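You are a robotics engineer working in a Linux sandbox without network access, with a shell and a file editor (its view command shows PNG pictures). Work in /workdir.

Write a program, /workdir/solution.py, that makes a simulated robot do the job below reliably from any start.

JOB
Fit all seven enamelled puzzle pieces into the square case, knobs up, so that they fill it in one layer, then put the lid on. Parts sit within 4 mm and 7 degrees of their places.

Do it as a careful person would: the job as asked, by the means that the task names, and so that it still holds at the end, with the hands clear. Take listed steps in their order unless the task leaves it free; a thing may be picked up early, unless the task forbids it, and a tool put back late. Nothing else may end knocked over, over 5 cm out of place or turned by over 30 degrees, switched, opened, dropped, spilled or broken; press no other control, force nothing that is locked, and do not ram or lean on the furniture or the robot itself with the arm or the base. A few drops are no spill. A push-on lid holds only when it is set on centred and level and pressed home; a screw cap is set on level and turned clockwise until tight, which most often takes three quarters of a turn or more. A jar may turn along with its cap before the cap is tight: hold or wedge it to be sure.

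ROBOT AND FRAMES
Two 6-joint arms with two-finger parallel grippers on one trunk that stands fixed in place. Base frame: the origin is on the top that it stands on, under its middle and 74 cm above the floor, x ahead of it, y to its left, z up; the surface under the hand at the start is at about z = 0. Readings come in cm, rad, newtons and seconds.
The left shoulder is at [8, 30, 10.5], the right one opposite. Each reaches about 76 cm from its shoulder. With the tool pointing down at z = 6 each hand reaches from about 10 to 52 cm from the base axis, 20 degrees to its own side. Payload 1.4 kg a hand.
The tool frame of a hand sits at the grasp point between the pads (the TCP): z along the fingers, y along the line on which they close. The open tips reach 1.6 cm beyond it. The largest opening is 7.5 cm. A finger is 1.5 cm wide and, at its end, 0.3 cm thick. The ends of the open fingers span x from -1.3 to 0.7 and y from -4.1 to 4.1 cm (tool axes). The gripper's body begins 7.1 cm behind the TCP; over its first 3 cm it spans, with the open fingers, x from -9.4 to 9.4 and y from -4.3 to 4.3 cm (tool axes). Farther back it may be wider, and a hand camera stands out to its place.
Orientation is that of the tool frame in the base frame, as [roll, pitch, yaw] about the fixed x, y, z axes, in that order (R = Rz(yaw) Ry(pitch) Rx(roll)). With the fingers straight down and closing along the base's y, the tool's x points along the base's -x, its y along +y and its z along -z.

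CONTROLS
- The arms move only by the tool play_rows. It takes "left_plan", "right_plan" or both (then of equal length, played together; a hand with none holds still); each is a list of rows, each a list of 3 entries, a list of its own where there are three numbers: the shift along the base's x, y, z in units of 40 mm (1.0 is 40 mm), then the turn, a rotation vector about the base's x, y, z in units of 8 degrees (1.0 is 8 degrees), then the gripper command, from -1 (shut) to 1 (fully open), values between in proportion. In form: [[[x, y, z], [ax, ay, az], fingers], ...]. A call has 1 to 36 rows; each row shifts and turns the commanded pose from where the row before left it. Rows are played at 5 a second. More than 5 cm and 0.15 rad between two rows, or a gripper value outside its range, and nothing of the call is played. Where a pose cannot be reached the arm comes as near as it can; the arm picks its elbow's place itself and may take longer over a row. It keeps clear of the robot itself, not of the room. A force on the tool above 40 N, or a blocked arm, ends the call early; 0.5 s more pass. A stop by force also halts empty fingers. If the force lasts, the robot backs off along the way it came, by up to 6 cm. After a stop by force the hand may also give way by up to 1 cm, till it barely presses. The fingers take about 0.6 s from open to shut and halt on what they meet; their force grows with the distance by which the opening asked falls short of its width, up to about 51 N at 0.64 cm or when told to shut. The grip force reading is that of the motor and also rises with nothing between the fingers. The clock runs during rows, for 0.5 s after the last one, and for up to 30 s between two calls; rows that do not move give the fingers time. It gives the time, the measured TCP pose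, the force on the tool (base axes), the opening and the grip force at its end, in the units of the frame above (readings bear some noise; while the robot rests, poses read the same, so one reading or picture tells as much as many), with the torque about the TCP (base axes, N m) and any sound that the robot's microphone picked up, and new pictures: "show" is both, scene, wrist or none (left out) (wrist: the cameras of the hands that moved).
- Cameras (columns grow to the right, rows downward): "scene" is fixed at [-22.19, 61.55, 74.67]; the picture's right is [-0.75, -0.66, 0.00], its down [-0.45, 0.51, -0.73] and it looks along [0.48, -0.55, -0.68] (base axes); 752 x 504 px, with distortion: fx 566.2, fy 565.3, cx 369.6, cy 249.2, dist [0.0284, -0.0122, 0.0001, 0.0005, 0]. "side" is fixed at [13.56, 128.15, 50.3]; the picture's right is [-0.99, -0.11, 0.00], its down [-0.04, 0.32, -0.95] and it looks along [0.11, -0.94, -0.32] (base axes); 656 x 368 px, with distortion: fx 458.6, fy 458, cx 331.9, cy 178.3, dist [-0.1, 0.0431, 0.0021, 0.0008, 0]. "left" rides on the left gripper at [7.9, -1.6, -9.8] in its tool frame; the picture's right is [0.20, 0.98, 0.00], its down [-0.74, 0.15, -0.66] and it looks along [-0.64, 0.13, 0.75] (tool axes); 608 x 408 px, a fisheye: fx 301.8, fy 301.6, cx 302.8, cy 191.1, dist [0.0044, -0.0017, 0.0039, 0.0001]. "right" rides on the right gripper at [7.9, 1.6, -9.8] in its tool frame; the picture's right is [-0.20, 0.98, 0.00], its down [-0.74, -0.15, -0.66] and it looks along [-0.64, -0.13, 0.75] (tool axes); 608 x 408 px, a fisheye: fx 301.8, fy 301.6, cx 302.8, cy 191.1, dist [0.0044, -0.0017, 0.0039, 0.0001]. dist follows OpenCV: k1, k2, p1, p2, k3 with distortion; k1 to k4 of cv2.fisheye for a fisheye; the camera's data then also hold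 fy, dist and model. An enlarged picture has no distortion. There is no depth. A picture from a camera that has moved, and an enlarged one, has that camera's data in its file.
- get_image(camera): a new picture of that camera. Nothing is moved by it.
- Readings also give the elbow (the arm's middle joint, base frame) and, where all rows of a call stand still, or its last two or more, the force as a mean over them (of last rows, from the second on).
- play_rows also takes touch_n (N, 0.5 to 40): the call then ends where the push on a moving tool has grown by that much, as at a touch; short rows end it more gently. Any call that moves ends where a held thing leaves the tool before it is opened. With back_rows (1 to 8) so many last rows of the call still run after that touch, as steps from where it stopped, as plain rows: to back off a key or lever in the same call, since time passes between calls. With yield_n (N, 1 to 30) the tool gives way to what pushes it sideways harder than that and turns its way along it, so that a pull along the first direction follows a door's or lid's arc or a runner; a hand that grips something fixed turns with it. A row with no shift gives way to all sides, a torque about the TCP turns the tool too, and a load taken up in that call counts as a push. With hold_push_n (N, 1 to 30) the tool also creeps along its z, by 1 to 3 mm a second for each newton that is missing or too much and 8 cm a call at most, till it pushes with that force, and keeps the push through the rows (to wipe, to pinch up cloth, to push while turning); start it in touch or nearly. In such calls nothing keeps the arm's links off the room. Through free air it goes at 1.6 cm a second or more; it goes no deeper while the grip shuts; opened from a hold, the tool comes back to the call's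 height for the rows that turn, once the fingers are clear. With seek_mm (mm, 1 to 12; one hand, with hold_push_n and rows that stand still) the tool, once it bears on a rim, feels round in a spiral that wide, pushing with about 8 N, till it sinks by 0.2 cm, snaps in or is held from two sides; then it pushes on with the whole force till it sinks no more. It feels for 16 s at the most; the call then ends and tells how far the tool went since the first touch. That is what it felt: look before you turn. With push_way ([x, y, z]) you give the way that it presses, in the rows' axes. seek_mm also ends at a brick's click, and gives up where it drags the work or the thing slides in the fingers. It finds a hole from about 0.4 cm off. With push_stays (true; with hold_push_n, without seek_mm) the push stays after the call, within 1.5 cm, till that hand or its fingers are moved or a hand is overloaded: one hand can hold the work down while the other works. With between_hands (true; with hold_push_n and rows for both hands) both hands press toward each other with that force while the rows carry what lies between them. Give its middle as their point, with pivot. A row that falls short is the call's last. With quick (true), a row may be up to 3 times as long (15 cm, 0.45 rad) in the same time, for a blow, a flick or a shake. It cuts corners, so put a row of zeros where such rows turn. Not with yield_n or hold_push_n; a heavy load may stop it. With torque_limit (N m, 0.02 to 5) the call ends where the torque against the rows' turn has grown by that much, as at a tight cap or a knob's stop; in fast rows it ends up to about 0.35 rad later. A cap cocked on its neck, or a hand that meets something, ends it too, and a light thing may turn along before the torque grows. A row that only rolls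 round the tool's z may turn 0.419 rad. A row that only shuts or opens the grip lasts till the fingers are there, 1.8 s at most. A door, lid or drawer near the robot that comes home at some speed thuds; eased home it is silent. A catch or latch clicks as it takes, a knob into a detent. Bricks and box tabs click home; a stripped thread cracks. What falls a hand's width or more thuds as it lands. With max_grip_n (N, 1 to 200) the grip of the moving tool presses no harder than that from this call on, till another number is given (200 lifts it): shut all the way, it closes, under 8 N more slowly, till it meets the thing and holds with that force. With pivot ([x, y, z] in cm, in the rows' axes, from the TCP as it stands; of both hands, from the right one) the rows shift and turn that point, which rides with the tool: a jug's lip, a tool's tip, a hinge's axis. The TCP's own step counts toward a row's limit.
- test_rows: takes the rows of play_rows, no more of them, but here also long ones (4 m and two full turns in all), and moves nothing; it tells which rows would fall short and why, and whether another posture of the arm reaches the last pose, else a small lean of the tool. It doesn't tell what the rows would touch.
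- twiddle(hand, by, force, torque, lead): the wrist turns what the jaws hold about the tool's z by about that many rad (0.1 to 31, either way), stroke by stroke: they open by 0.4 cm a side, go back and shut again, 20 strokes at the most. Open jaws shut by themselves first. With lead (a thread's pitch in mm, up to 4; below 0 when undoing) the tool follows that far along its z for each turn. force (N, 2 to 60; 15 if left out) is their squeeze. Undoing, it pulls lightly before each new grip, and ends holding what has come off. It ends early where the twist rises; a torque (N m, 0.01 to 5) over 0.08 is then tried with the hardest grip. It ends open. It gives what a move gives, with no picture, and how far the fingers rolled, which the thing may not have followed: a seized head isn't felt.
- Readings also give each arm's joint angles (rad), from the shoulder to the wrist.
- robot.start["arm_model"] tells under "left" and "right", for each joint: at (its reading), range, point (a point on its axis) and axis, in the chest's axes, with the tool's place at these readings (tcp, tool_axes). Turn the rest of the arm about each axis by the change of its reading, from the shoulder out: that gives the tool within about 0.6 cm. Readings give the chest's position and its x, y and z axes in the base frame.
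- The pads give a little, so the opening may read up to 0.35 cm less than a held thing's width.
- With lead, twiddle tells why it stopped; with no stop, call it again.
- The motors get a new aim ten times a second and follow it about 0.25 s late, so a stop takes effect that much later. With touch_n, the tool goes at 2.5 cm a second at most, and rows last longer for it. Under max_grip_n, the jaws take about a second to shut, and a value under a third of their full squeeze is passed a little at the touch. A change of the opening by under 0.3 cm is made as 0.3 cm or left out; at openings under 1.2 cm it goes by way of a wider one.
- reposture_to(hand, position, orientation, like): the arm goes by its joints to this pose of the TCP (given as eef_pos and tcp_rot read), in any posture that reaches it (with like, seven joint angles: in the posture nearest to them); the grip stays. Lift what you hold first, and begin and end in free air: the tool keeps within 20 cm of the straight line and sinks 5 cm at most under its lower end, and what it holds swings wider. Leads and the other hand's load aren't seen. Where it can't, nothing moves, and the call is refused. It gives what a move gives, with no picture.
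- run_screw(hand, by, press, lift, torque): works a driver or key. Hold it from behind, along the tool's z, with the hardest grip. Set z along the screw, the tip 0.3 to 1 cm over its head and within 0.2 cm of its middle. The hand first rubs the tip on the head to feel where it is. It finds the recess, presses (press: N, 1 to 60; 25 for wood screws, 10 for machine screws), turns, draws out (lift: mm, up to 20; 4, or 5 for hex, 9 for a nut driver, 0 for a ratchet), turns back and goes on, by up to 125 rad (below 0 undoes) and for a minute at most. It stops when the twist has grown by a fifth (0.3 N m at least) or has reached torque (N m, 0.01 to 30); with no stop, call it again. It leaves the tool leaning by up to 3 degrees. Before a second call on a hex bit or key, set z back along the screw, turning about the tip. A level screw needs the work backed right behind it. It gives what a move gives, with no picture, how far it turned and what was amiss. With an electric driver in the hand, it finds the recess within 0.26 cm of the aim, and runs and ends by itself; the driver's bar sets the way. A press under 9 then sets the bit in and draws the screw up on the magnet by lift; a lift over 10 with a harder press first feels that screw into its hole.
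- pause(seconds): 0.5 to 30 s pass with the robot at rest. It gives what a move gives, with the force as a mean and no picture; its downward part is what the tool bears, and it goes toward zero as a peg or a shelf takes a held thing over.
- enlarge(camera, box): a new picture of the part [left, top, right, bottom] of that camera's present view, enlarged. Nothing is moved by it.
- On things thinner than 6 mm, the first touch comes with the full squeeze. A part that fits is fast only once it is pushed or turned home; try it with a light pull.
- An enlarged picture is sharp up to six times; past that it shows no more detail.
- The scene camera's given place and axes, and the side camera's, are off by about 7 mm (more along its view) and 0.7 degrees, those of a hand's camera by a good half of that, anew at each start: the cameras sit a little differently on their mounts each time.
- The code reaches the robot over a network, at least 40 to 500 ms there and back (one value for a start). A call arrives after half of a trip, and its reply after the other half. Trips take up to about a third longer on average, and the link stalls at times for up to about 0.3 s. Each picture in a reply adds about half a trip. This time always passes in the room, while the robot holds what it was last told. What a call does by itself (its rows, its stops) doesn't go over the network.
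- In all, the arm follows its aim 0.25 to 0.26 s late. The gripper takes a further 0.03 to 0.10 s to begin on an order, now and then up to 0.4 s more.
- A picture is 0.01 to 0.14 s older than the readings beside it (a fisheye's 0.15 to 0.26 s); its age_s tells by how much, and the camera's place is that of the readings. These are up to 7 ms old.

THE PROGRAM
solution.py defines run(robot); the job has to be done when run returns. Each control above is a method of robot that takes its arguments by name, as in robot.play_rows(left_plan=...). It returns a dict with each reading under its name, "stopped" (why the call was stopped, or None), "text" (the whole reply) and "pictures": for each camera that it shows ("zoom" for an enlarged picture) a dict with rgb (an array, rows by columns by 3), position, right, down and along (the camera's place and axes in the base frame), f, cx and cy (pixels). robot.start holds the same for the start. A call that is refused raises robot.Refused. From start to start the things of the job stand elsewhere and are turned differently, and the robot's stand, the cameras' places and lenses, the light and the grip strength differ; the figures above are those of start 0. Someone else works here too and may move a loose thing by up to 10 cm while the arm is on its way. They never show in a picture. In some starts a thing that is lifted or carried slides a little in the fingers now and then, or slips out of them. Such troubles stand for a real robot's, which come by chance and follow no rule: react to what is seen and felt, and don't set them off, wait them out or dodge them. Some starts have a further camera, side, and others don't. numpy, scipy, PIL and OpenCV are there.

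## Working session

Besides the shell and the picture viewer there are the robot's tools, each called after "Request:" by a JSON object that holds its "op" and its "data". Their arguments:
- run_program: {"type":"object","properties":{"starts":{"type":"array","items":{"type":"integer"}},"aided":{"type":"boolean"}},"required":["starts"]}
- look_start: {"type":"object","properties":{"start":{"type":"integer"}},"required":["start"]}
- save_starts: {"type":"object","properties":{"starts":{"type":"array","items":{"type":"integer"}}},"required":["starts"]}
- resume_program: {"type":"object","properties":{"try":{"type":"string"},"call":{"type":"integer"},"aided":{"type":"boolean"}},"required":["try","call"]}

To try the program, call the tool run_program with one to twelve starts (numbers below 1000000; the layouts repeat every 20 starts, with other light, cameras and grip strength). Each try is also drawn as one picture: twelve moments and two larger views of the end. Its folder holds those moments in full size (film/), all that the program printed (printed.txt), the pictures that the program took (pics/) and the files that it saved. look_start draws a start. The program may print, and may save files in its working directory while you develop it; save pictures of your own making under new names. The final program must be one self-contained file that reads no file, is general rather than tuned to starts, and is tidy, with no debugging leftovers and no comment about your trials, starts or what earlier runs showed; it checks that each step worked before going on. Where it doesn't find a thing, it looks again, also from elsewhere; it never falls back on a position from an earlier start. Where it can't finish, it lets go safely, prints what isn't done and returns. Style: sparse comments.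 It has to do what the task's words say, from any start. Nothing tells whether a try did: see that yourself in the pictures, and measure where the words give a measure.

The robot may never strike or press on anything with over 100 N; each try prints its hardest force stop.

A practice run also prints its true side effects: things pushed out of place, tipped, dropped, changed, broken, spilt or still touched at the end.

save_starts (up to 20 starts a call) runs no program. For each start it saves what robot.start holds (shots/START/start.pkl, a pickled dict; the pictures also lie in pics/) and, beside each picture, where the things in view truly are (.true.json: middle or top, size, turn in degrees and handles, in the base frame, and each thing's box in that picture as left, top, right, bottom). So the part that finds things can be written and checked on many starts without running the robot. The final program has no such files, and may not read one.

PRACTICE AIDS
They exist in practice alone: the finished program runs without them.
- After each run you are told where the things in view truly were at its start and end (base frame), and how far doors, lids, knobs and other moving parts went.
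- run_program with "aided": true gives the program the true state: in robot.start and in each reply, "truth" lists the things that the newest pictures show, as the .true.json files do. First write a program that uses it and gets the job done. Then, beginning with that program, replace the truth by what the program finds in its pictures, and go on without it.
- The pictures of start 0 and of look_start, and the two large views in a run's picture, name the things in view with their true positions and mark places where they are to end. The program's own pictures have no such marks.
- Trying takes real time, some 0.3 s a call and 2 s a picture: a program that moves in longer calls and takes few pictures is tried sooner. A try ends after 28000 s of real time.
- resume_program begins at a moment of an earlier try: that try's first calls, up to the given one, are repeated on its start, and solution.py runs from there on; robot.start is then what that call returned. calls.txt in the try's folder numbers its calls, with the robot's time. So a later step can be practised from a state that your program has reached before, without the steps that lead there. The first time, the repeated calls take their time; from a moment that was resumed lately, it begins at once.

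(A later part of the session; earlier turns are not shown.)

```bash
cd /workdir/dev/src; cat c_vision.py d_arm.py
```

```text
# ------------------------------------------------------------------ vision

ROUGH = (1.5, 1.5, 1.5, 0.15, 0.15, 0.2)


class Picture:
    """A picture with its lens; the eye that took it tells where the camera is thought to be."""

    def __init__(self, data, eye):
        self.data, self.eye = data, eye
        self.size = np.array(data["rgb"].shape[1::-1])
        self.blurred = {}

    @property
    def pose(self):
        return self.eye.camera

    def project(self, points):
        c = (points - self.pose[:3, 3]) @ self.pose[:3, :3]
        r = np.hypot(c[..., 0], c[..., 1]) + 1e-9
        k = self.data.get("dist", (0, 0))
        t = np.arctan2(r, c[..., 2]) if self.data.get("model") == "fisheye" else r / np.maximum(c[..., 2], 0.3 * r)
        higher = k[2] + k[3] * t * t if len(k) == 4 else 0
        scale = t * (1 + t * t * (k[0] + t * t * (k[1] + t * t * higher))) / r
        focal = self.data["f"], self.data.get("fy", self.data["f"])
        return c[..., :2] * scale[..., None] * focal + (self.data["cx"], self.data["cy"])

    def pixel_size(self, point):
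        return norm(point - self.pose[:3, 3]) / self.data["f"]

    def colours(self, points, blur):
        """Colours at points of the room, smoothed by about blur cm."""
        pixels = blur / self.pixel_size(points.reshape(-1, 3)[::17].mean(0))
        sigma = 1.25 ** round(np.log(max(pixels ** 2 - 1.0, 0.1)) / 2 / np.log(1.25))
        if sigma not in self.blurred:
            self.blurred[sigma] = cv2.GaussianBlur(self.data["rgb"].astype(np.float32), (0, 0), sigma)
        return sample(self.blurred[sigma], self.project(points))

    def shows(self, points, solids=(), margin=0.0):
        uv = self.project(points)
        framed = ((uv > 3) & (uv < self.size - 4)).all(1)
        return framed & ~hidden(points, self.pose[:3, 3], self.eye.solids + list(solids), margin)


class Fit:
    """A pose fitted to a picture; info is its inverse covariance, as a shift and turn in its own frame."""

    def __init__(self, T, info, matched, visible):
        self.pose, self.info, self.matched = T, info, len(matched)
        self.quality = len(matched) / max(len(visible), 25)
        by_direction = np.linalg.eigvals(np.linalg.solve(visible.T @ visible + 4 * np.eye(2), matched.T @ matched))
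        self.good = self.quality > 0.5 and by_direction.real.min() > 0.3

    def turn_to(self, model, T):
        """Picks, of the poses that look alike, the one nearest to T."""
        period = 2 * np.pi / model.symmetry
        turn = spin(round(yaw_of(inv(self.pose) @ T) / period) * period)
        own = np.kron(np.eye(2), turn[:3, :3])
        self.pose, self.info = self.pose @ turn, own.T @ self.info @ own


class Guess:
    """A pose and how far it may be off: shifts and turns along its own axes or those of the pose axes."""

    def __init__(self, T, spread=ROUGH, axes=None):
        own = np.eye(6) if axes is None else np.kron(np.eye(2), axes[:3, :3].T @ T[:3, :3])
        self.pose, self.info = T, own.T @ np.diag(np.array(spread) ** -2.0) @ own


def fit(picture, parts, guess, solids=(), start=None, coarsest=0.16):
    """Fits a rigid group of (model, place in the group) to its contours, from coarse to fine."""
    T, eye = guess.pose if start is None else start, picture.pose[:3, 3]
    finest = max(0.03, 1.1 * picture.pixel_size(T[:3, 3]))
    levels = [h for h in (0.32, 0.16, 0.08, 0.04) if finest <= h <= coarsest] or [0.16]
    for h in np.repeat(levels, 2):
        own = [[planes @ inv(T @ place) for planes in model.solids] for model, place in parts]
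        found = []
        for i, (model, place) in enumerate(parts):
            blockers = sum(own[:i] + own[i + 1:], list(solids))
            points, tangents, shifts, weight, visible = model.contours(picture, T @ place, h, blockers)
            tangents = tangents @ place[:3, :3].T
            planes = unit(np.cross(apply(T @ place, points + shifts) - eye, tangents @ T[:3, :3].T))
            found.append(np.c_[apply(place, points), planes, tangents[:, :2], weight, visible])
        points, planes, tangents, weight, visible = np.hsplit(np.concatenate(found), [3, 6, 8, 9])
        for scale in (2, 2, 1, 1):
            error = ((apply(T, points) - eye) * planes).sum(1, keepdims=True)
            J = np.c_[planes @ T[:3, :3], np.cross(points, planes @ T[:3, :3])]
            w = weight / (1 + (error / (scale * h)) ** 2) ** 2 / (2 * h) ** 2
            info = J.T @ (J * w)
            d = -np.linalg.solve(info + guess.info, (J * w * error).sum(0) + guess.info @ unpose(inv(guess.pose) @ T))
            T = T @ pose(d[:3], d[3:])
    matched = (visible > 0) & (weight > 0.3) & (np.abs(error) < h + 0.015)
    return Fit(T, info, tangents[matched[:, 0]], tangents[visible[:, 0] > 0])


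def alone(model):
    return [(model, np.eye(4))]


def grid(half, spacing):
    x = np.arange(-int(half / spacing), int(half / spacing) + 1) * spacing
    return np.stack(np.broadcast_arrays(x[None], x[:, None], 0.0), -1)


def peaks(score, least, count):
    tops = np.argwhere((score == cv2.dilate(score, np.ones((7, 7), np.uint8))) & (score > least))
    return sorted(map(tuple, tops), key=lambda at: -score[at])[:count]


class Overview:
    """A picture laid flat over the table, to find places worth a closer look."""

    SPACING = 0.5
    POINTS = grid(78, SPACING)[:, 78:235] + [28, 0, 2.2]

    def __init__(self, picture):
        self.picture, self.rgb = picture, picture.colours(self.POINTS, 0.12)
        points = self.POINTS.reshape(-1, 3)
        steep = unit(picture.pose[:3, 3] - points)[:, 2] > 0.35
        steep[steep] = picture.shows(points[steep])
        self.visible = steep.reshape(self.POINTS.shape[:2])

    def free(self, solids):
        points, free, eye = self.POINTS[self.visible], self.visible.copy(), self.picture.pose[:3, 3]
        free[free] = ~hidden(points + 4 * unit(points - eye), eye, solids, 0.7)
        return free

    def frames(self, solids):
        """Poses, from the camera, of square frames of red wood: the case or the lid."""
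        wood = np.float32(redness(self.rgb, 0.8) * self.free(solids))
        yaws, scores = np.arange(9) * np.pi / 18, []
        for yaw in yaws:
            r = np.abs(apply(spin(-yaw), grid(13, self.SPACING))).max(-1)
            ring, beside = np.abs(r - 7.8) < 0.9, np.abs(r - 7.8) < 2.5
            scores.append(cv2.filter2D(wood, -1, ring / ring.sum() - 0.5 * beside / beside.sum()))
        best, which = np.max(scores, 0), np.argmax(scores, 0)
        return [inv(self.picture.pose) @ flat(*self.POINTS[at][:2], 0, yaws[which[at]]) for at in peaks(best, 0.2, 3)]

    def blobs(self, solids):
        """Places, from the camera, where the colour is none of the greys and tans of table and felt."""
        log = np.log(self.rgb + 25)
        tint, tan = log[..., ::2] - log[..., 1:2], np.array([0.5, -0.87])
        odd = norm(tint - (tint @ tan).clip(-0.1, 0.6)[..., None] * tan, axis=-1)
        odd = (odd - np.median(odd[self.visible]) - 0.08).clip(0, 0.2) * 5 * self.free(solids)
        odd = cv2.GaussianBlur(np.float32(odd), (0, 0), 1.3 / self.SPACING)
        return [inv(self.picture.pose) @ pose(self.POINTS[at]) for at in peaks(odd, 0.06, 12)]


def relief(rgb, mask, spacing):
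    """Colours relative to those around them, at even contrast; zero outside the mask."""
    mask = np.float32(mask)[..., None]

    def around(values):
        both = cv2.GaussianBlur(np.dstack([values * mask, mask]), (0, 0), 0.6 / spacing)
        return both[..., :-1] / (both[..., -1:] + 1e-3)

    detail = tones(rgb, 0.6)
    detail -= around(detail)
    return detail * mask / np.sqrt(around((detail ** 2).sum(-1, keepdims=True)) + 0.1 ** 2)


class Patch:
    """A part of a picture, laid flat in the plane of the pose T, in which to look for painted tops."""

    SPACING = 0.15

    def __init__(self, picture, T, half, solids=()):
        self.picture, self.pose, self.solids = picture, T, solids
        self.eye = (inv(T) @ picture.pose)[:3, 3]
        points = apply(T, grid(half, self.SPACING))
        shown = picture.shows(points.reshape(-1, 3), solids).reshape(points.shape[:2])
        self.relief = relief(picture.colours(points, 0.1), shown, self.SPACING)

    def scorer(self, model):
        """A function that tells, for poses in the patch's frame, how well the model matches."""
        points = grid(model.radius, self.SPACING)
        top = (outside(model.footprint, points) < 0) & (norm(points, axis=-1) > model.knob_radius)
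        expected, every = relief(model.colours(points, 0.1), top, self.SPACING), 1 + int(model.radius / 3.5)
        points, expected = (a[::every, ::every][top[::every, ::every]] for a in (points, expected))

        def score(poses):
            rays = np.float32(apply(poses.reshape(-1, 4, 4), points) - self.eye)
            uv = (self.eye[:2] - rays[..., :2] * self.eye[2] / rays[..., 2:]) / self.SPACING + len(self.relief) // 2
            return sample(self.relief, uv).reshape(*poses.shape[:-2], -1) @ expected.ravel() / len(points)

        return score

    def matches(self, model, reach, yaws, count):
        """The best few (score, pose), sought on a grid and then improved by trying nearby poses."""
        score, rng = self.scorer(model), np.random.default_rng(0)
        poses = pose(grid(reach, 0.2 + 0.03 * model.radius).reshape(-1, 1, 3), yaws[:, None] * UP)
        scores, found = np.array([score(row) for row in poses.swapaxes(0, 1)]).T, []
        for _ in range(count):
            T = poses.reshape(-1, 4, 4)[scores.argmax()]
            scores[norm(poses - T, axis=(2, 3)) < 0.7] = -1
            for shrink in (1, 1, 1, 0.7, 0.7, 0.5, 0.35, 0.25):
                d = rng.normal(size=(60, 7)) * np.array([0.12, 0.12, 0, 0.12, 0.12, 0.06, 0.03]) * shrink
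                d[0] = 0
                tried = pose(d[:, 6:] * (T[:3, 3] - self.eye)) @ T @ pose(d[:, :3], d[:, 3:6])
                T = tried[(score(tried) + 0.4 * tried[:, 2, 2]).argmax()]
            found.append((score(T), self.pose @ T))
        return sorted(found, key=lambda match: -match[0])


def identify(picture, spot, models, reach=3.0):
    """Models and fits of the things that lie near the spot, the best first."""
    patch, matches, fits = Patch(picture, pose(spot), max(model.radius for model in models) + reach + 1), [], []
    for model in models:
        yaws = np.arange(0, 2 * np.pi / model.symmetry - 0.01, np.pi / 12)
        matches += [(*match, model) for match in patch.matches(model, reach, yaws, 3)]
    for _, T, model in sorted(matches, key=lambda match: -match[0])[:3]:
        found = fit(picture, alone(model), Guess(flat(*T[:3, 3], yaw_of(T)), (1.5, 1.5, 1.5, 0.3, 0.3, 0.2)), start=T)
        if found.good and picture.shows(apply(found.pose, model.points[model.telling])).mean() > 0.7:
            fits.append((model, found))
    fits.sort(key=lambda f: -f[1].quality)
    return [f for i, f in enumerate(fits) if all(norm(step(f[1].pose, g[1].pose)[:2]) > 2 for g in fits[:i])]


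def locate(picture, parts, guess, solids=()):
    """Like fit, but also where the guess is a cm or two off."""
    model, first, rough = parts[0][0], fit(picture, parts, guess, solids), Guess(guess.pose)
    if first.good and first.quality > 0.75:
        return first
    if model is CASE:
        start = fit(picture, parts, rough, solids, coarsest=0.32).pose
        fits = [fit(picture, parts, Guess(start), solids, coarsest=0.32)]
    else:
        matches = Patch(picture, guess.pose, model.radius + 3, solids).matches(model, 2.2, np.arange(-2, 3) * 0.13, 4)
        fits = [fit(picture, parts, rough, solids, T) for _, T in matches[:2]]
    return max([first] + fits, key=lambda found: found.good * found.matched * (1.2 if found is first else 1))

# -------------------------------------------------------- cameras and arms

# How far the joints keep from their limits on long moves.
SLACK = 0.1


class Setback(Exception):
    """A step did not work, so things have to be looked at and planned again."""


def camera_pose(data):
    axes = np.array([data["right"], data["down"], data["along"]]).T
    return pose(data["position"], Rotation.from_matrix(axes).as_rotvec())


class Eye:
    """A camera that is fixed in the room."""

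    def __init__(self, robot, name):
        self.robot, self.name, self.solids = robot, name, []
        self.lens = robot.start["pictures"][name]
        self.camera = camera_pose(self.lens)

    def picture(self, data):
        DEBUG.picture(self, data)  #D
        return Picture(data, self)

    def look(self):
        return self.picture(self.robot.get_image(camera=self.name)["pictures"][self.name])

    def zoom(self, point, radius):
        """An enlarged picture round the point; the whole view if the point is not in it."""
        view = Picture(self.lens, self)
        uv = view.project(prism(circle(radius), -0.5, 0.5) + point)
        low, high = uv.min(0).clip(0).round(), np.minimum(uv.max(0), view.size).round()
        if (high - low).min() < 12 or (high - low).max() > 380:
            return self.look()
        reply = self.robot.enlarge(camera=self.name, box=np.r_[low, high].astype(int).tolist())
        return self.picture(reply["pictures"]["zoom"])


class Arm(Eye):
    """An arm with its camera. Joint angles are as read; hand and camera poses are corrected by the world's filter."""

    def __init__(self, robot, side, world, states):
        super().__init__(robot, side)
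        self.world, self.states = world, states
        self.q = joint_angles(robot.start, side)
        self.mount = inv(forward(side, self.q)) @ self.camera
        self.width, self.fingers = robot.start[side + "_width"], 1.0
        self.held = self.seen = self.hold = None
        self.lag = 0.0
        self.refresh()

    def refresh(self):
        steady, passing, mounting = self.world.errors[self.states].reshape(3, 6)
        self.offsets = steady + passing
        self.frames = chain(self.name, self.q + self.offsets)
        self.hand = self.frames[-1]
        self.camera = self.hand @ self.mount @ pose(mounting[:3], mounting[3:])
        self.solids = hand_solids(self.hand, self.width)
        if self.held:
            self.held.pose = self.camera @ self.seen
            self.hold = inv(self.hand) @ self.held.pose

    def carry(self, thing, T):
        """Notes that the thing is in the fingers, at the pose T; it rides with the camera from now on."""
        self.held, self.seen = thing, inv(self.camera) @ T
        self.refresh()

    def read(self, reply):
        q = joint_angles(reply, self.name)
        self.world.arm_moved(self, np.abs(q - self.q))
        self.q, self.width = q, reply[self.name + "_width"]
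        self.refresh()

    def play(self, steps, rest=2):
        """Plays shifts and turns of the commanded pose, then rests for some rows."""
        rows = [[(d[:3] / 4).tolist(), (np.degrees(d[3:]) / 8).tolist(), self.fingers]
                for d in list(steps) + [np.zeros(6)] * rest]
        for first in range(0, len(rows), 36):
            reply = self.robot.play_rows(**{self.name + "_plan": rows[first:first + 36]})
            self.read(reply)
            DEBUG.reply(self, reply)  #D
            if self.held and abs(self.width - 2 * self.held.model.knob_radius) > 0.5:
                lost, self.held = self.held, None
                self.world.doubt(lost)
                raise Setback(f"the {lost.model.name} is not in the fingers")
            if reply["stopped"] or "out of reach" in reply["text"]:
                raise Setback(f"the {self.name} arm was stopped: {reply['stopped'] or 'out of reach'}")

    def follow(self, path, pace=3.0):
        """Moves through the path's joint angles, by about pace cm a row at most; slower the straighter the elbow."""
        self.ease()
        fine = [q for a, b in zip([self.q] + path, path)
                for q in np.linspace(a, b, int(np.abs(b - a).sum() / 0.012) + 2)[1:]]
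        last, elbow, steps = forward(self.name, self.q), self.q[2], []
        for i, q in enumerate(fine):
            T = forward(self.name, q)
            d = step(last, T)
            if norm(d[:3]) > pace or norm(d[3:]) > 0.12 or abs(q[2] - elbow) > 0.075 * q[2] or i == len(fine) - 1:
                steps.append(d)
                last, elbow = T, q[2]
        self.play(steps)

    def open_to(self, width):
        self.fingers = width / 3.75 - 1
        self.play([], rest=4)

    def joints_for(self, H, margin=0.01):
        """Joint angles that come nearest to the hand pose, leaned outward as far as elbow and wrist demand."""
        axis = unit(np.cross(H[:3, 3] - SHOULDER[self.name], UP))
        q = inverse(self.name, stepped(H, np.outer(np.arange(0, 0.9, 0.01), np.r_[0, 0, 0, axis]))) - self.offsets
        possible = (q[:, 2] > LOWEST[2] + margin) & (q[:, 3] < HIGHEST[3] - margin)
        if not possible.any():
            raise Setback(f"the {self.name} arm cannot reach a pose")
        return q[possible.argmax()].clip(LOWEST + margin, HIGHEST - margin)

    def outline(self, q):
        """Corner points of the fingers and of what they hold."""
        points = np.concatenate(finger_corners(self.width))
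        if self.held:
            points = np.r_[points, apply(self.hold, self.held.model.corners)]
        return apply(forward(self.name, q + self.offsets), points)

    def raised(self, q, floor):
        H = forward(self.name, q + self.offsets)
        for height in np.arange(0.4, 14, 0.4):
            if self.outline(q)[:, 2].min() >= floor:
                break
            q = self.joints_for(lifted(H, height), SLACK)
        return q

    def drawn_out(self, q):
        """The same hand pose, but far enough from the arm's base for the wrist to turn."""
        H = forward(self.name, q + self.offsets)
        out = (H[:3, 3] - SHOULDER[self.name]) * [1, 1, 0]
        return q if norm(out) > 17 else self.joints_for(pose(17 * unit(out) - out) @ H, SLACK)

    def travel(self, goal, descend=True):
        """Goes up, over whatever lies on the way, and down to the joint angles of the goal."""
        def way(start, end):
            between = np.linspace(self.drawn_out(start), self.drawn_out(end), int(np.abs(end - start).max() / 0.15) + 2)
            return [start, *between, end]

        floor = self.world.height_under([self.outline(q) for q in way(self.q, goal)], self.held) + 1.1
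        path = way(self.raised(self.q, floor), self.raised(goal, floor))
        self.follow([self.raised(q, floor) for q in path] + [goal] * descend)

    def hover(self, H):
        """Goes to the hand pose, or as far above it as keeps the hand clear."""
        self.travel(self.joints_for(H, SLACK), descend=False)

    def steer(self, H, tolerance, tries=4):
        """Corrects the hand's pose by its readings; the soft joints take up part of each correction."""
        for _ in range(tries):
            q = self.joints_for(H)
            lack = step(forward(self.name, self.q), forward(self.name, q))
            DEBUG.note("steer", lack * [1, 1, 1, 57, 57, 57])  #D
            if norm(lack * [1, 1, 0.3, 2, 2, 5]) < tolerance:
                break
            self.follow([q if norm(lack[:3]) > 0.5 else self.q + 0.8 * (q - self.q)], pace=1.0)

    def lower(self, H, push=0.8):
        """Sinks toward the hand pose in short, corrected steps; returns the height that is left.

        Where something holds the hand up, the command goes push cm further, some 9 N a cm, till the next move.
        """
        most, spent, lag = np.repeat([0.4, 0.025], 3), np.zeros(6), -0.4
        while lag < push and self.hand[2, 3] > H[2, 3] + 0.12:
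            height = self.hand[2, 3]
            d = (spent + 0.6 * (lag < 0.15) * step(self.hand, H)).clip(-most, most) - spent
            spent += d
            d[2] = -0.3
            self.play([d], rest=1)
            sunk = height - self.hand[2, 3]
            lag = 0 if sunk > 0.22 else lag + 0.3 - sunk
            DEBUG.note("lower", step(self.hand, H) * [1, 1, 1, 57, 57, 57], lag, self.force)  #D
        self.lag = lag
        return self.hand[2, 3] - H[2, 3]

    def ease(self):
        lag, self.lag = self.lag, 0.0
        if lag > 0.3:
            self.play([np.r_[0.7 * lag * UP, 0, 0, 0]])

    def rise(self, height=3.0):
        self.follow([self.joints_for(lifted(self.hand, up)) for up in np.linspace(0, height, 4)[1:]], pace=1.0)
```

```bash
cd /workdir/dev/src; cat e_world.py f_plan.py
```

```text
# ------------------------------------------------------------------- world


class Thing:
    def __init__(self, model, states):
        self.model, self.states = model, states
        self.pose = None
        self.sure = self.lead = False
        self.slot = self.place = None
        self.tried = []

    def solids(self):
        return [planes @ inv(self.pose) for planes in self.model.solids]

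    def hull(self):
        return solid(apply(self.pose, self.model.corners))


class World:
    """A Kalman filter over the poses of the things and the errors of the arms' readings.

    Each arm has steady joint offsets, passing ones (play and sag) and an offset of its camera.
    """

    OFFSETS, PASSING = np.radians([(1, 1.5, 2, 2.8, 1.8, 2), (0.2, 0.25, 0.25, 0.3, 0.35, 0.2)])

    def __init__(self):
        models = CASE, LID, LARGE, LARGE, MEDIUM, SLANTED, SMALL, SMALL, SQUARE
        self.things = [Thing(model, slice(36 + 6 * i, 42 + 6 * i)) for i, model in enumerate(models)]
        self.case, self.lid, *self.pieces = self.things
        self.errors = np.zeros(36)
        spread = np.r_[self.OFFSETS, self.PASSING, 0.3, 0.3, 0.45, [0.007] * 3]
        self.cov = np.diag(np.r_[spread, spread, np.ones(6 * len(models))] ** 2)

    def anchor(self, thing, T):
        """Starts the thing's estimate anew; the case always stands level on the table."""
        spread = np.repeat([10.0, 0.5], 3)
        if thing is self.case:
            T, spread[2:5] = flat(T[0, 3], T[1, 3], 0, yaw_of(T)), (0.03, 0.001, 0.001)
        thing.pose, thing.sure, thing.lead = T, True, False
        self.cov[thing.states], self.cov[:, thing.states] = 0, 0
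        self.cov[thing.states, thing.states] = np.diag(spread ** 2)
        self.carry_along()

    def doubt(self, thing):
        """The thing has to be found again; its last pose is the lead."""
        thing.sure, thing.lead, thing.slot, thing.place = False, True, None, None

    def seat(self, piece, slot, T):
        place = inv(self.case.pose) @ T
        piece.slot, piece.place = slot, flat(*place[:2, 3], PIECE_TOP, yaw_of(place))
        self.carry_along()

    def nudged(self, thing):
        self.cov[thing.states, thing.states] += np.diag([0.2, 0.2, 0, 0, 0, 0.02]) ** 2

    def seated(self):
        return [thing for thing in self.pieces if thing.place is not None]

    def loose(self):
        return [thing for thing in self.pieces if thing.place is None]

    def missing(self):
        return [thing for thing in self.things if not thing.sure]

    def carry_along(self):
        for thing in self.seated():
            thing.pose = self.case.pose @ thing.place

    def arm_moved(self, arm, change):
        passing = np.arange(6, 12) + arm.states.start
        keep = np.exp(-change / [0.01, 0.2, 0.2, 0.2, 0.2, 0.2] - change.sum())
        self.errors[passing] *= keep
        self.cov[passing] *= keep[:, None]
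        self.cov[:, passing] *= keep
        self.cov[passing, passing] += self.PASSING ** 2 * (1 - keep ** 2)

    def sensitivity(self, arm, thing, T):
        """How a sighting of the thing at the pose T by the arm's camera depends on the states."""
        def turning(axes, points):
            return np.c_[np.cross(axes, T[:3, 3] - points), axes].T

        joints = turning(np.einsum("jab,jb->ja", arm.frames[:6, :3, :3], AXES[:6]), arm.frames[:6, :3, 3])
        axes = arm.camera[:3, :3].T
        H = np.zeros((6, len(self.cov)))
        H[:, arm.states] = -np.c_[joints, joints, np.c_[axes, 0 * axes].T, turning(axes, arm.camera[:3, 3])]
        H[:, thing.states] = np.eye(6)
        return H

    def noise(self, arm, found):
        own = np.kron(np.eye(2), found.pose[:3, :3])
        floor = np.repeat([0.01, 0.001], 3) * max(norm(step(arm.camera, found.pose)[:3]) - 17, 1.8)
        return own @ inv(found.info + 0.1 * np.eye(6)) @ own.T + np.diag(floor ** 2)

    def guess(self, arm, thing):
        """Where the arm's camera should see the thing, with a generous margin."""
        H = self.sensitivity(arm, thing, thing.pose)
        spread = 2 * np.sqrt(np.diag(H @ self.cov @ H.T)) + np.repeat([0.2, 0.01], 3)
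        return Guess(thing.pose, np.minimum(spread, ROUGH), np.eye(4))

    def expects(self, arm, thing, found):
        H, miss = self.sensitivity(arm, thing, found.pose), step(thing.pose, found.pose)
        DEBUG.note("expects", arm.name, thing.model.name, found.quality, miss * [1, 1, 1, 57, 57, 57], miss @ np.linalg.solve(H @ self.cov @ H.T + self.noise(arm, found), miss))  #D
        return miss @ np.linalg.solve(H @ self.cov @ H.T + self.noise(arm, found), miss) < 25

    def absorb(self, arm, thing, found):
        if not (thing.sure and self.expects(arm, thing, found)):
            self.anchor(thing, found.pose)
        H, noise = self.sensitivity(arm, thing, found.pose), self.noise(arm, found)
        gain = self.cov @ H.T @ inv(H @ self.cov @ H.T + noise)
        rest = np.eye(len(self.cov)) - gain @ H
        self.cov = rest @ self.cov @ rest.T + gain @ noise @ gain.T
        change = gain @ step(thing.pose, found.pose)
        self.errors += change[:36]
        for other in self.things:
            if other.sure:
                other.pose = stepped(other.pose, change[other.states])
        self.carry_along()
        arm.refresh()

    def others(self, *skip):
        return [thing for thing in self.things if thing.sure and thing not in skip]

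    def solids(self, *skip):
        return [planes for thing in self.others(*skip) for planes in thing.solids()]

    def lying_on(self, thing, *skip):
        """The loose things that lie on the thing, or in it."""
        def covers(other):
            edges = np.linspace(other.model.outline, np.roll(other.model.outline, 1, 0), 12).reshape(-1, 2)
            points = apply(inv(thing.pose) @ other.pose, at_height(edges, -other.model.thickness))
            over = outside(thing.model.footprint, points) < -0.3
            return over.any() and points[over, 2].mean() > -0.5

        return [other for other in self.others(thing, self.case, *self.seated(), *skip) if covers(other)]

    def height_under(self, outlines, skip):
        """The highest top near any of the outlines; that of the lid while something is not found."""
        height = 6.0 if self.missing() else 1.5
        for thing in self.others(skip):
            model, T = thing.model, thing.pose
            for points in outlines:
                middle = points[:, :2].mean(0)
                if norm(T[:2, 3] - middle) < model.radius + norm(points[:, :2] - middle, axis=1).max() + 2:
                    height = max(height, T[2, 3] + model.top + 0.2 * np.sin(tilt_of(T)) * model.radius)
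        return height


# ---------------------------------------------------------------- planning

SLOTS = [(model, flat(x, y, PIECE_TOP, np.radians(yaw))) for model, x, y, yaw in (
    (LARGE, 4.218, 0, 90), (LARGE, 0, 4.218, 180), (MEDIUM, -5.091, -5.091, 135), (SLANTED, 1.8, -5.4, 0),
    (SMALL, -5.709, 3.6, -90), (SQUARE, -3.6, 0, 0), (SMALL, 0, -2.109, 0))]
# The first pieces go close to the walls, which leaves the play to the last ones.
SPREAD = 1.02

# A grasp is a turn about the knob and a lean about the line on which the fingers close.
TURNS, LEANS = np.radians(list(itertools.product(range(0, 360, 10), (-14, -7, 0, 7, 14, 21, 28, 35)))).T
KNOB_FRAMES = pose(np.outer(1.0 + 0.3 * np.abs(LEANS), UP), np.outer(TURNS, UP))
LEANED = spin(LEANS, 1) @ DOWN @ pose([0.2, 0, -0.9])
GRASPS = KNOB_FRAMES @ LEANED
LEAN_COST = (LEANS / 0.5) ** 4 + 0.3 * (LEANS / 0.5) ** 2
REGRASP_COST = 2.0
OPENING = 1.8
# The arms' bases and the pole between them, and how far the gripper's body and camera keep from each.
POSTS, BERTHS = np.array([(6, 30), (6, -30), (0, 0)]), np.array([10.3, 10.3, 7.5])
BODY = at_height(np.array(list(itertools.product((-9.4, -4.7, 0, 4.7, 9.4), (-4.3, 0, 4.3)))), -7.1)

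Plan = namedtuple("Plan", "cost arm thing grasp")


def grasp_poses(T):
    """Hand poses for all grasps: first square to the knob, then with the fingers closing level."""
    frames = T @ KNOB_FRAMES
    skew = np.array([0 * TURNS, -np.arctan2(frames[:, 2, 1], frames[:, 2, 2])])
    return frames @ pose(np.abs(skew)[..., None] * UP) @ spin(skew, 0) @ LEANED, skew


def strain(arm, H, lift, margin=0.05):
    """How near its limits the arm is at the hand poses and lift cm above them; inf where it cannot go."""
    room = np.minimum(*(joint_room(inverse(arm.name, lifted(H, up)) - arm.offsets) for up in (0, lift)))
    body = apply(H, np.r_[BODY[[0, 2, 3, 5, 6, 8]], [(7.9, 0, -9.8)]])[..., None, :2]
    crowding = (BERTHS - norm(body - POSTS, axis=-1)).clip(0).max((-1, -2))
    return np.where(room > margin, ((0.3 - room).clip(0) / 0.25) ** 2 + (crowding / 1.5) ** 2, np.inf)


def clear(H, width, solids):
    """Whether the hand keeps off the solids and the boards."""
    fingers = [np.linspace(c[:4], c[4:8], 3).reshape(-1, 3) for c in finger_corners(width)]
    fingers += [np.linspace(c[4:8], c[8:], 7).reshape(-1, 3) for c in finger_corners(width)]
    points = apply(H, np.concatenate(fingers + [BODY]))
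    return points[:, 2].min() > 1.2 and all(outside(planes, points).min() > 0.15 for planes in solids)


def variants(model, T):
    return T @ spin(np.arange(model.symmetry) * 2 * np.pi / model.symmetry)


def pick_costs(arm, thing):
    H, skew = grasp_poses(thing.pose)
    cost = strain(arm, H, 1.5) + LEAN_COST + 6 * skew ** 2
    if thing.model.symmetry < 4:
        cost += 0.35 * np.cos(TURNS) ** 2
    for tried_arm, (_, i) in thing.tried:
        if tried_arm is arm:
            cost += np.exp(4 * (np.cos(TURNS - TURNS[i]) - 1)) * np.where(LEANS == LEANS[i], 1.2, 0.7)
    return cost


def place_costs(arm, model, goals):
    return strain(arm, goals[:, None] @ GRASPS, 3.0 if model is LID else 2.4)


def direct_cost(arms, thing, goal):
    goals = variants(thing.model, goal)
    return min((pick_costs(arm, thing).min(0) + place_costs(arm, thing.model, goals)).min() for arm in arms)


def choose_pattern(world, arms):
    """The slots in the case's frame, in the quarter turn of the pattern that is easiest on the arms."""
    def cost(slots):
        table = np.array([[min(direct_cost(arms, thing, world.case.pose @ T), 2 * REGRASP_COST)
                           if thing.model is model else 99 for thing in world.pieces] for model, T in slots])
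        return table[linear_sum_assignment(table)].sum()

    return min(([(model, turn @ T) for model, T in SLOTS] for turn in QUARTERS), key=cost)


def staging(world, arms, thing, goal):
    """Level poses for the thing on free parts of the table, and the cost of going on from each to the goal."""
    model, near = thing.model, (thing.pose[:3, 3] + goal[:3, 3] + [20, 0, 0]) / 3
    points = np.array(list(itertools.product(range(16, 47, 3), range(-30, 31, 3), [FLOOR + model.thickness])))
    room = np.min([norm(points[:, None, :2] - POSTS, axis=-1).min(1) - 9]
                  + [outside(column(apply(other.pose, other.model.corners)[:, :2]), points)
                     for other in world.things if other is not thing and other.pose is not None], 0)
    badness = 0.02 * norm(points - near, axis=1) + 3 * (model.radius + 1.5 - room).clip(0)
    best = badness.argsort()[:36]
    yaws = np.arange(0, 2 * np.pi / model.symmetry - 0.01, np.pi / 6)
    spots = pose(points[best, None], np.outer(yaws, UP)).reshape(-1, 4, 4)
    onward = np.min([place_costs(arm, model, spots) + place_costs(arm, model, variants(model, goal)).min(0) + LEAN_COST
                     for arm in arms], (0, 2))
    return spots, onward.clip(max=20) + badness[best].repeat(len(yaws))


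def cheapest(world, arm, thing, goals, extra):
    """The best plan of this arm that takes the thing to one of the goals and touches nothing else."""
    total = (place_costs(arm, thing.model, goals) + np.reshape(extra, (-1, 1)))[:, None] + pick_costs(arm, thing)
    picks, solids = grasp_poses(thing.pose)[0], world.solids(thing)
    fixed = world.solids(*world.loose(), world.lid)
    width = 2 * thing.model.knob_radius + OPENING
    for grasp in zip(*np.unravel_index(total.min(0).argsort(None), total.shape[1:])):
        i = total[(..., *grasp)].argmin()
        if np.isinf(total[i][grasp]):
            break
        if clear(picks[grasp], width, solids) and clear(goals[i] @ GRASPS[grasp[1]], width - 0.6, fixed):
            return Plan(total[i][grasp], arm, thing, grasp)
    return Plan(np.inf, arm, thing, None)


def plan_pick(world, arms, things, goal):
    """Plans a grasp that brings one of the things to the goal or, where none serves both ends, to a better place."""
    plans = [cheapest(world, arm, thing, variants(thing.model, goal), 0) for arm in arms for thing in things]
    if min(plan.cost for plan in plans) > REGRASP_COST:
        for thing in things:
            spots, onward = staging(world, arms, thing, goal)
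            plans += [cheapest(world, arm, thing, spots, REGRASP_COST + onward) for arm in arms]
    best = min(plans, key=lambda plan: plan.cost)
    if np.isinf(best.cost):
        world.doubt(best.thing)
        raise Setback(f"no arm can take the {best.thing.model.name}")
    return best


def play_round(model, places, seated):
    """The least gap between the piece, at each of the places in the case, and the walls or the seated pieces."""
    corners = apply(places, at_height(model.outline, 0))
    gap = CASE_INNER - np.abs(corners[..., :2]).max((-1, -2))
    for other in seated:
        ours = apply(inv(other.place), corners)
        theirs = apply(inv(places) @ other.place, at_height(other.model.outline, 0))
        apart = [(points @ shape.footprint[:, :3].T + shape.footprint[:, 3]).min(-2).max(-1)
                 for shape, points in ((other.model, ours), (model, theirs))]
        gap = np.minimum(gap, np.maximum(*apart))
    return gap


def roomiest(model, place, seated, enough, span):
    """The place within span cm that has enough play, or the most, and lies nearest; and that play."""
    shifts = grid(span, 0.02).reshape(-1, 3)
    places = pose(shifts) @ place
    gap = play_round(model, places, seated)
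    best = (gap.clip(max=enough) - 0.1 * norm(shifts, axis=1)).argmax()
    return places[best], gap[best]


def offset_from(model, slot, place):
    """Shift and turn of the place from the slot."""
    return np.abs(min((unpose(inv(T) @ place) for T in variants(model, slot)), key=lambda d: abs(d[5])))
```

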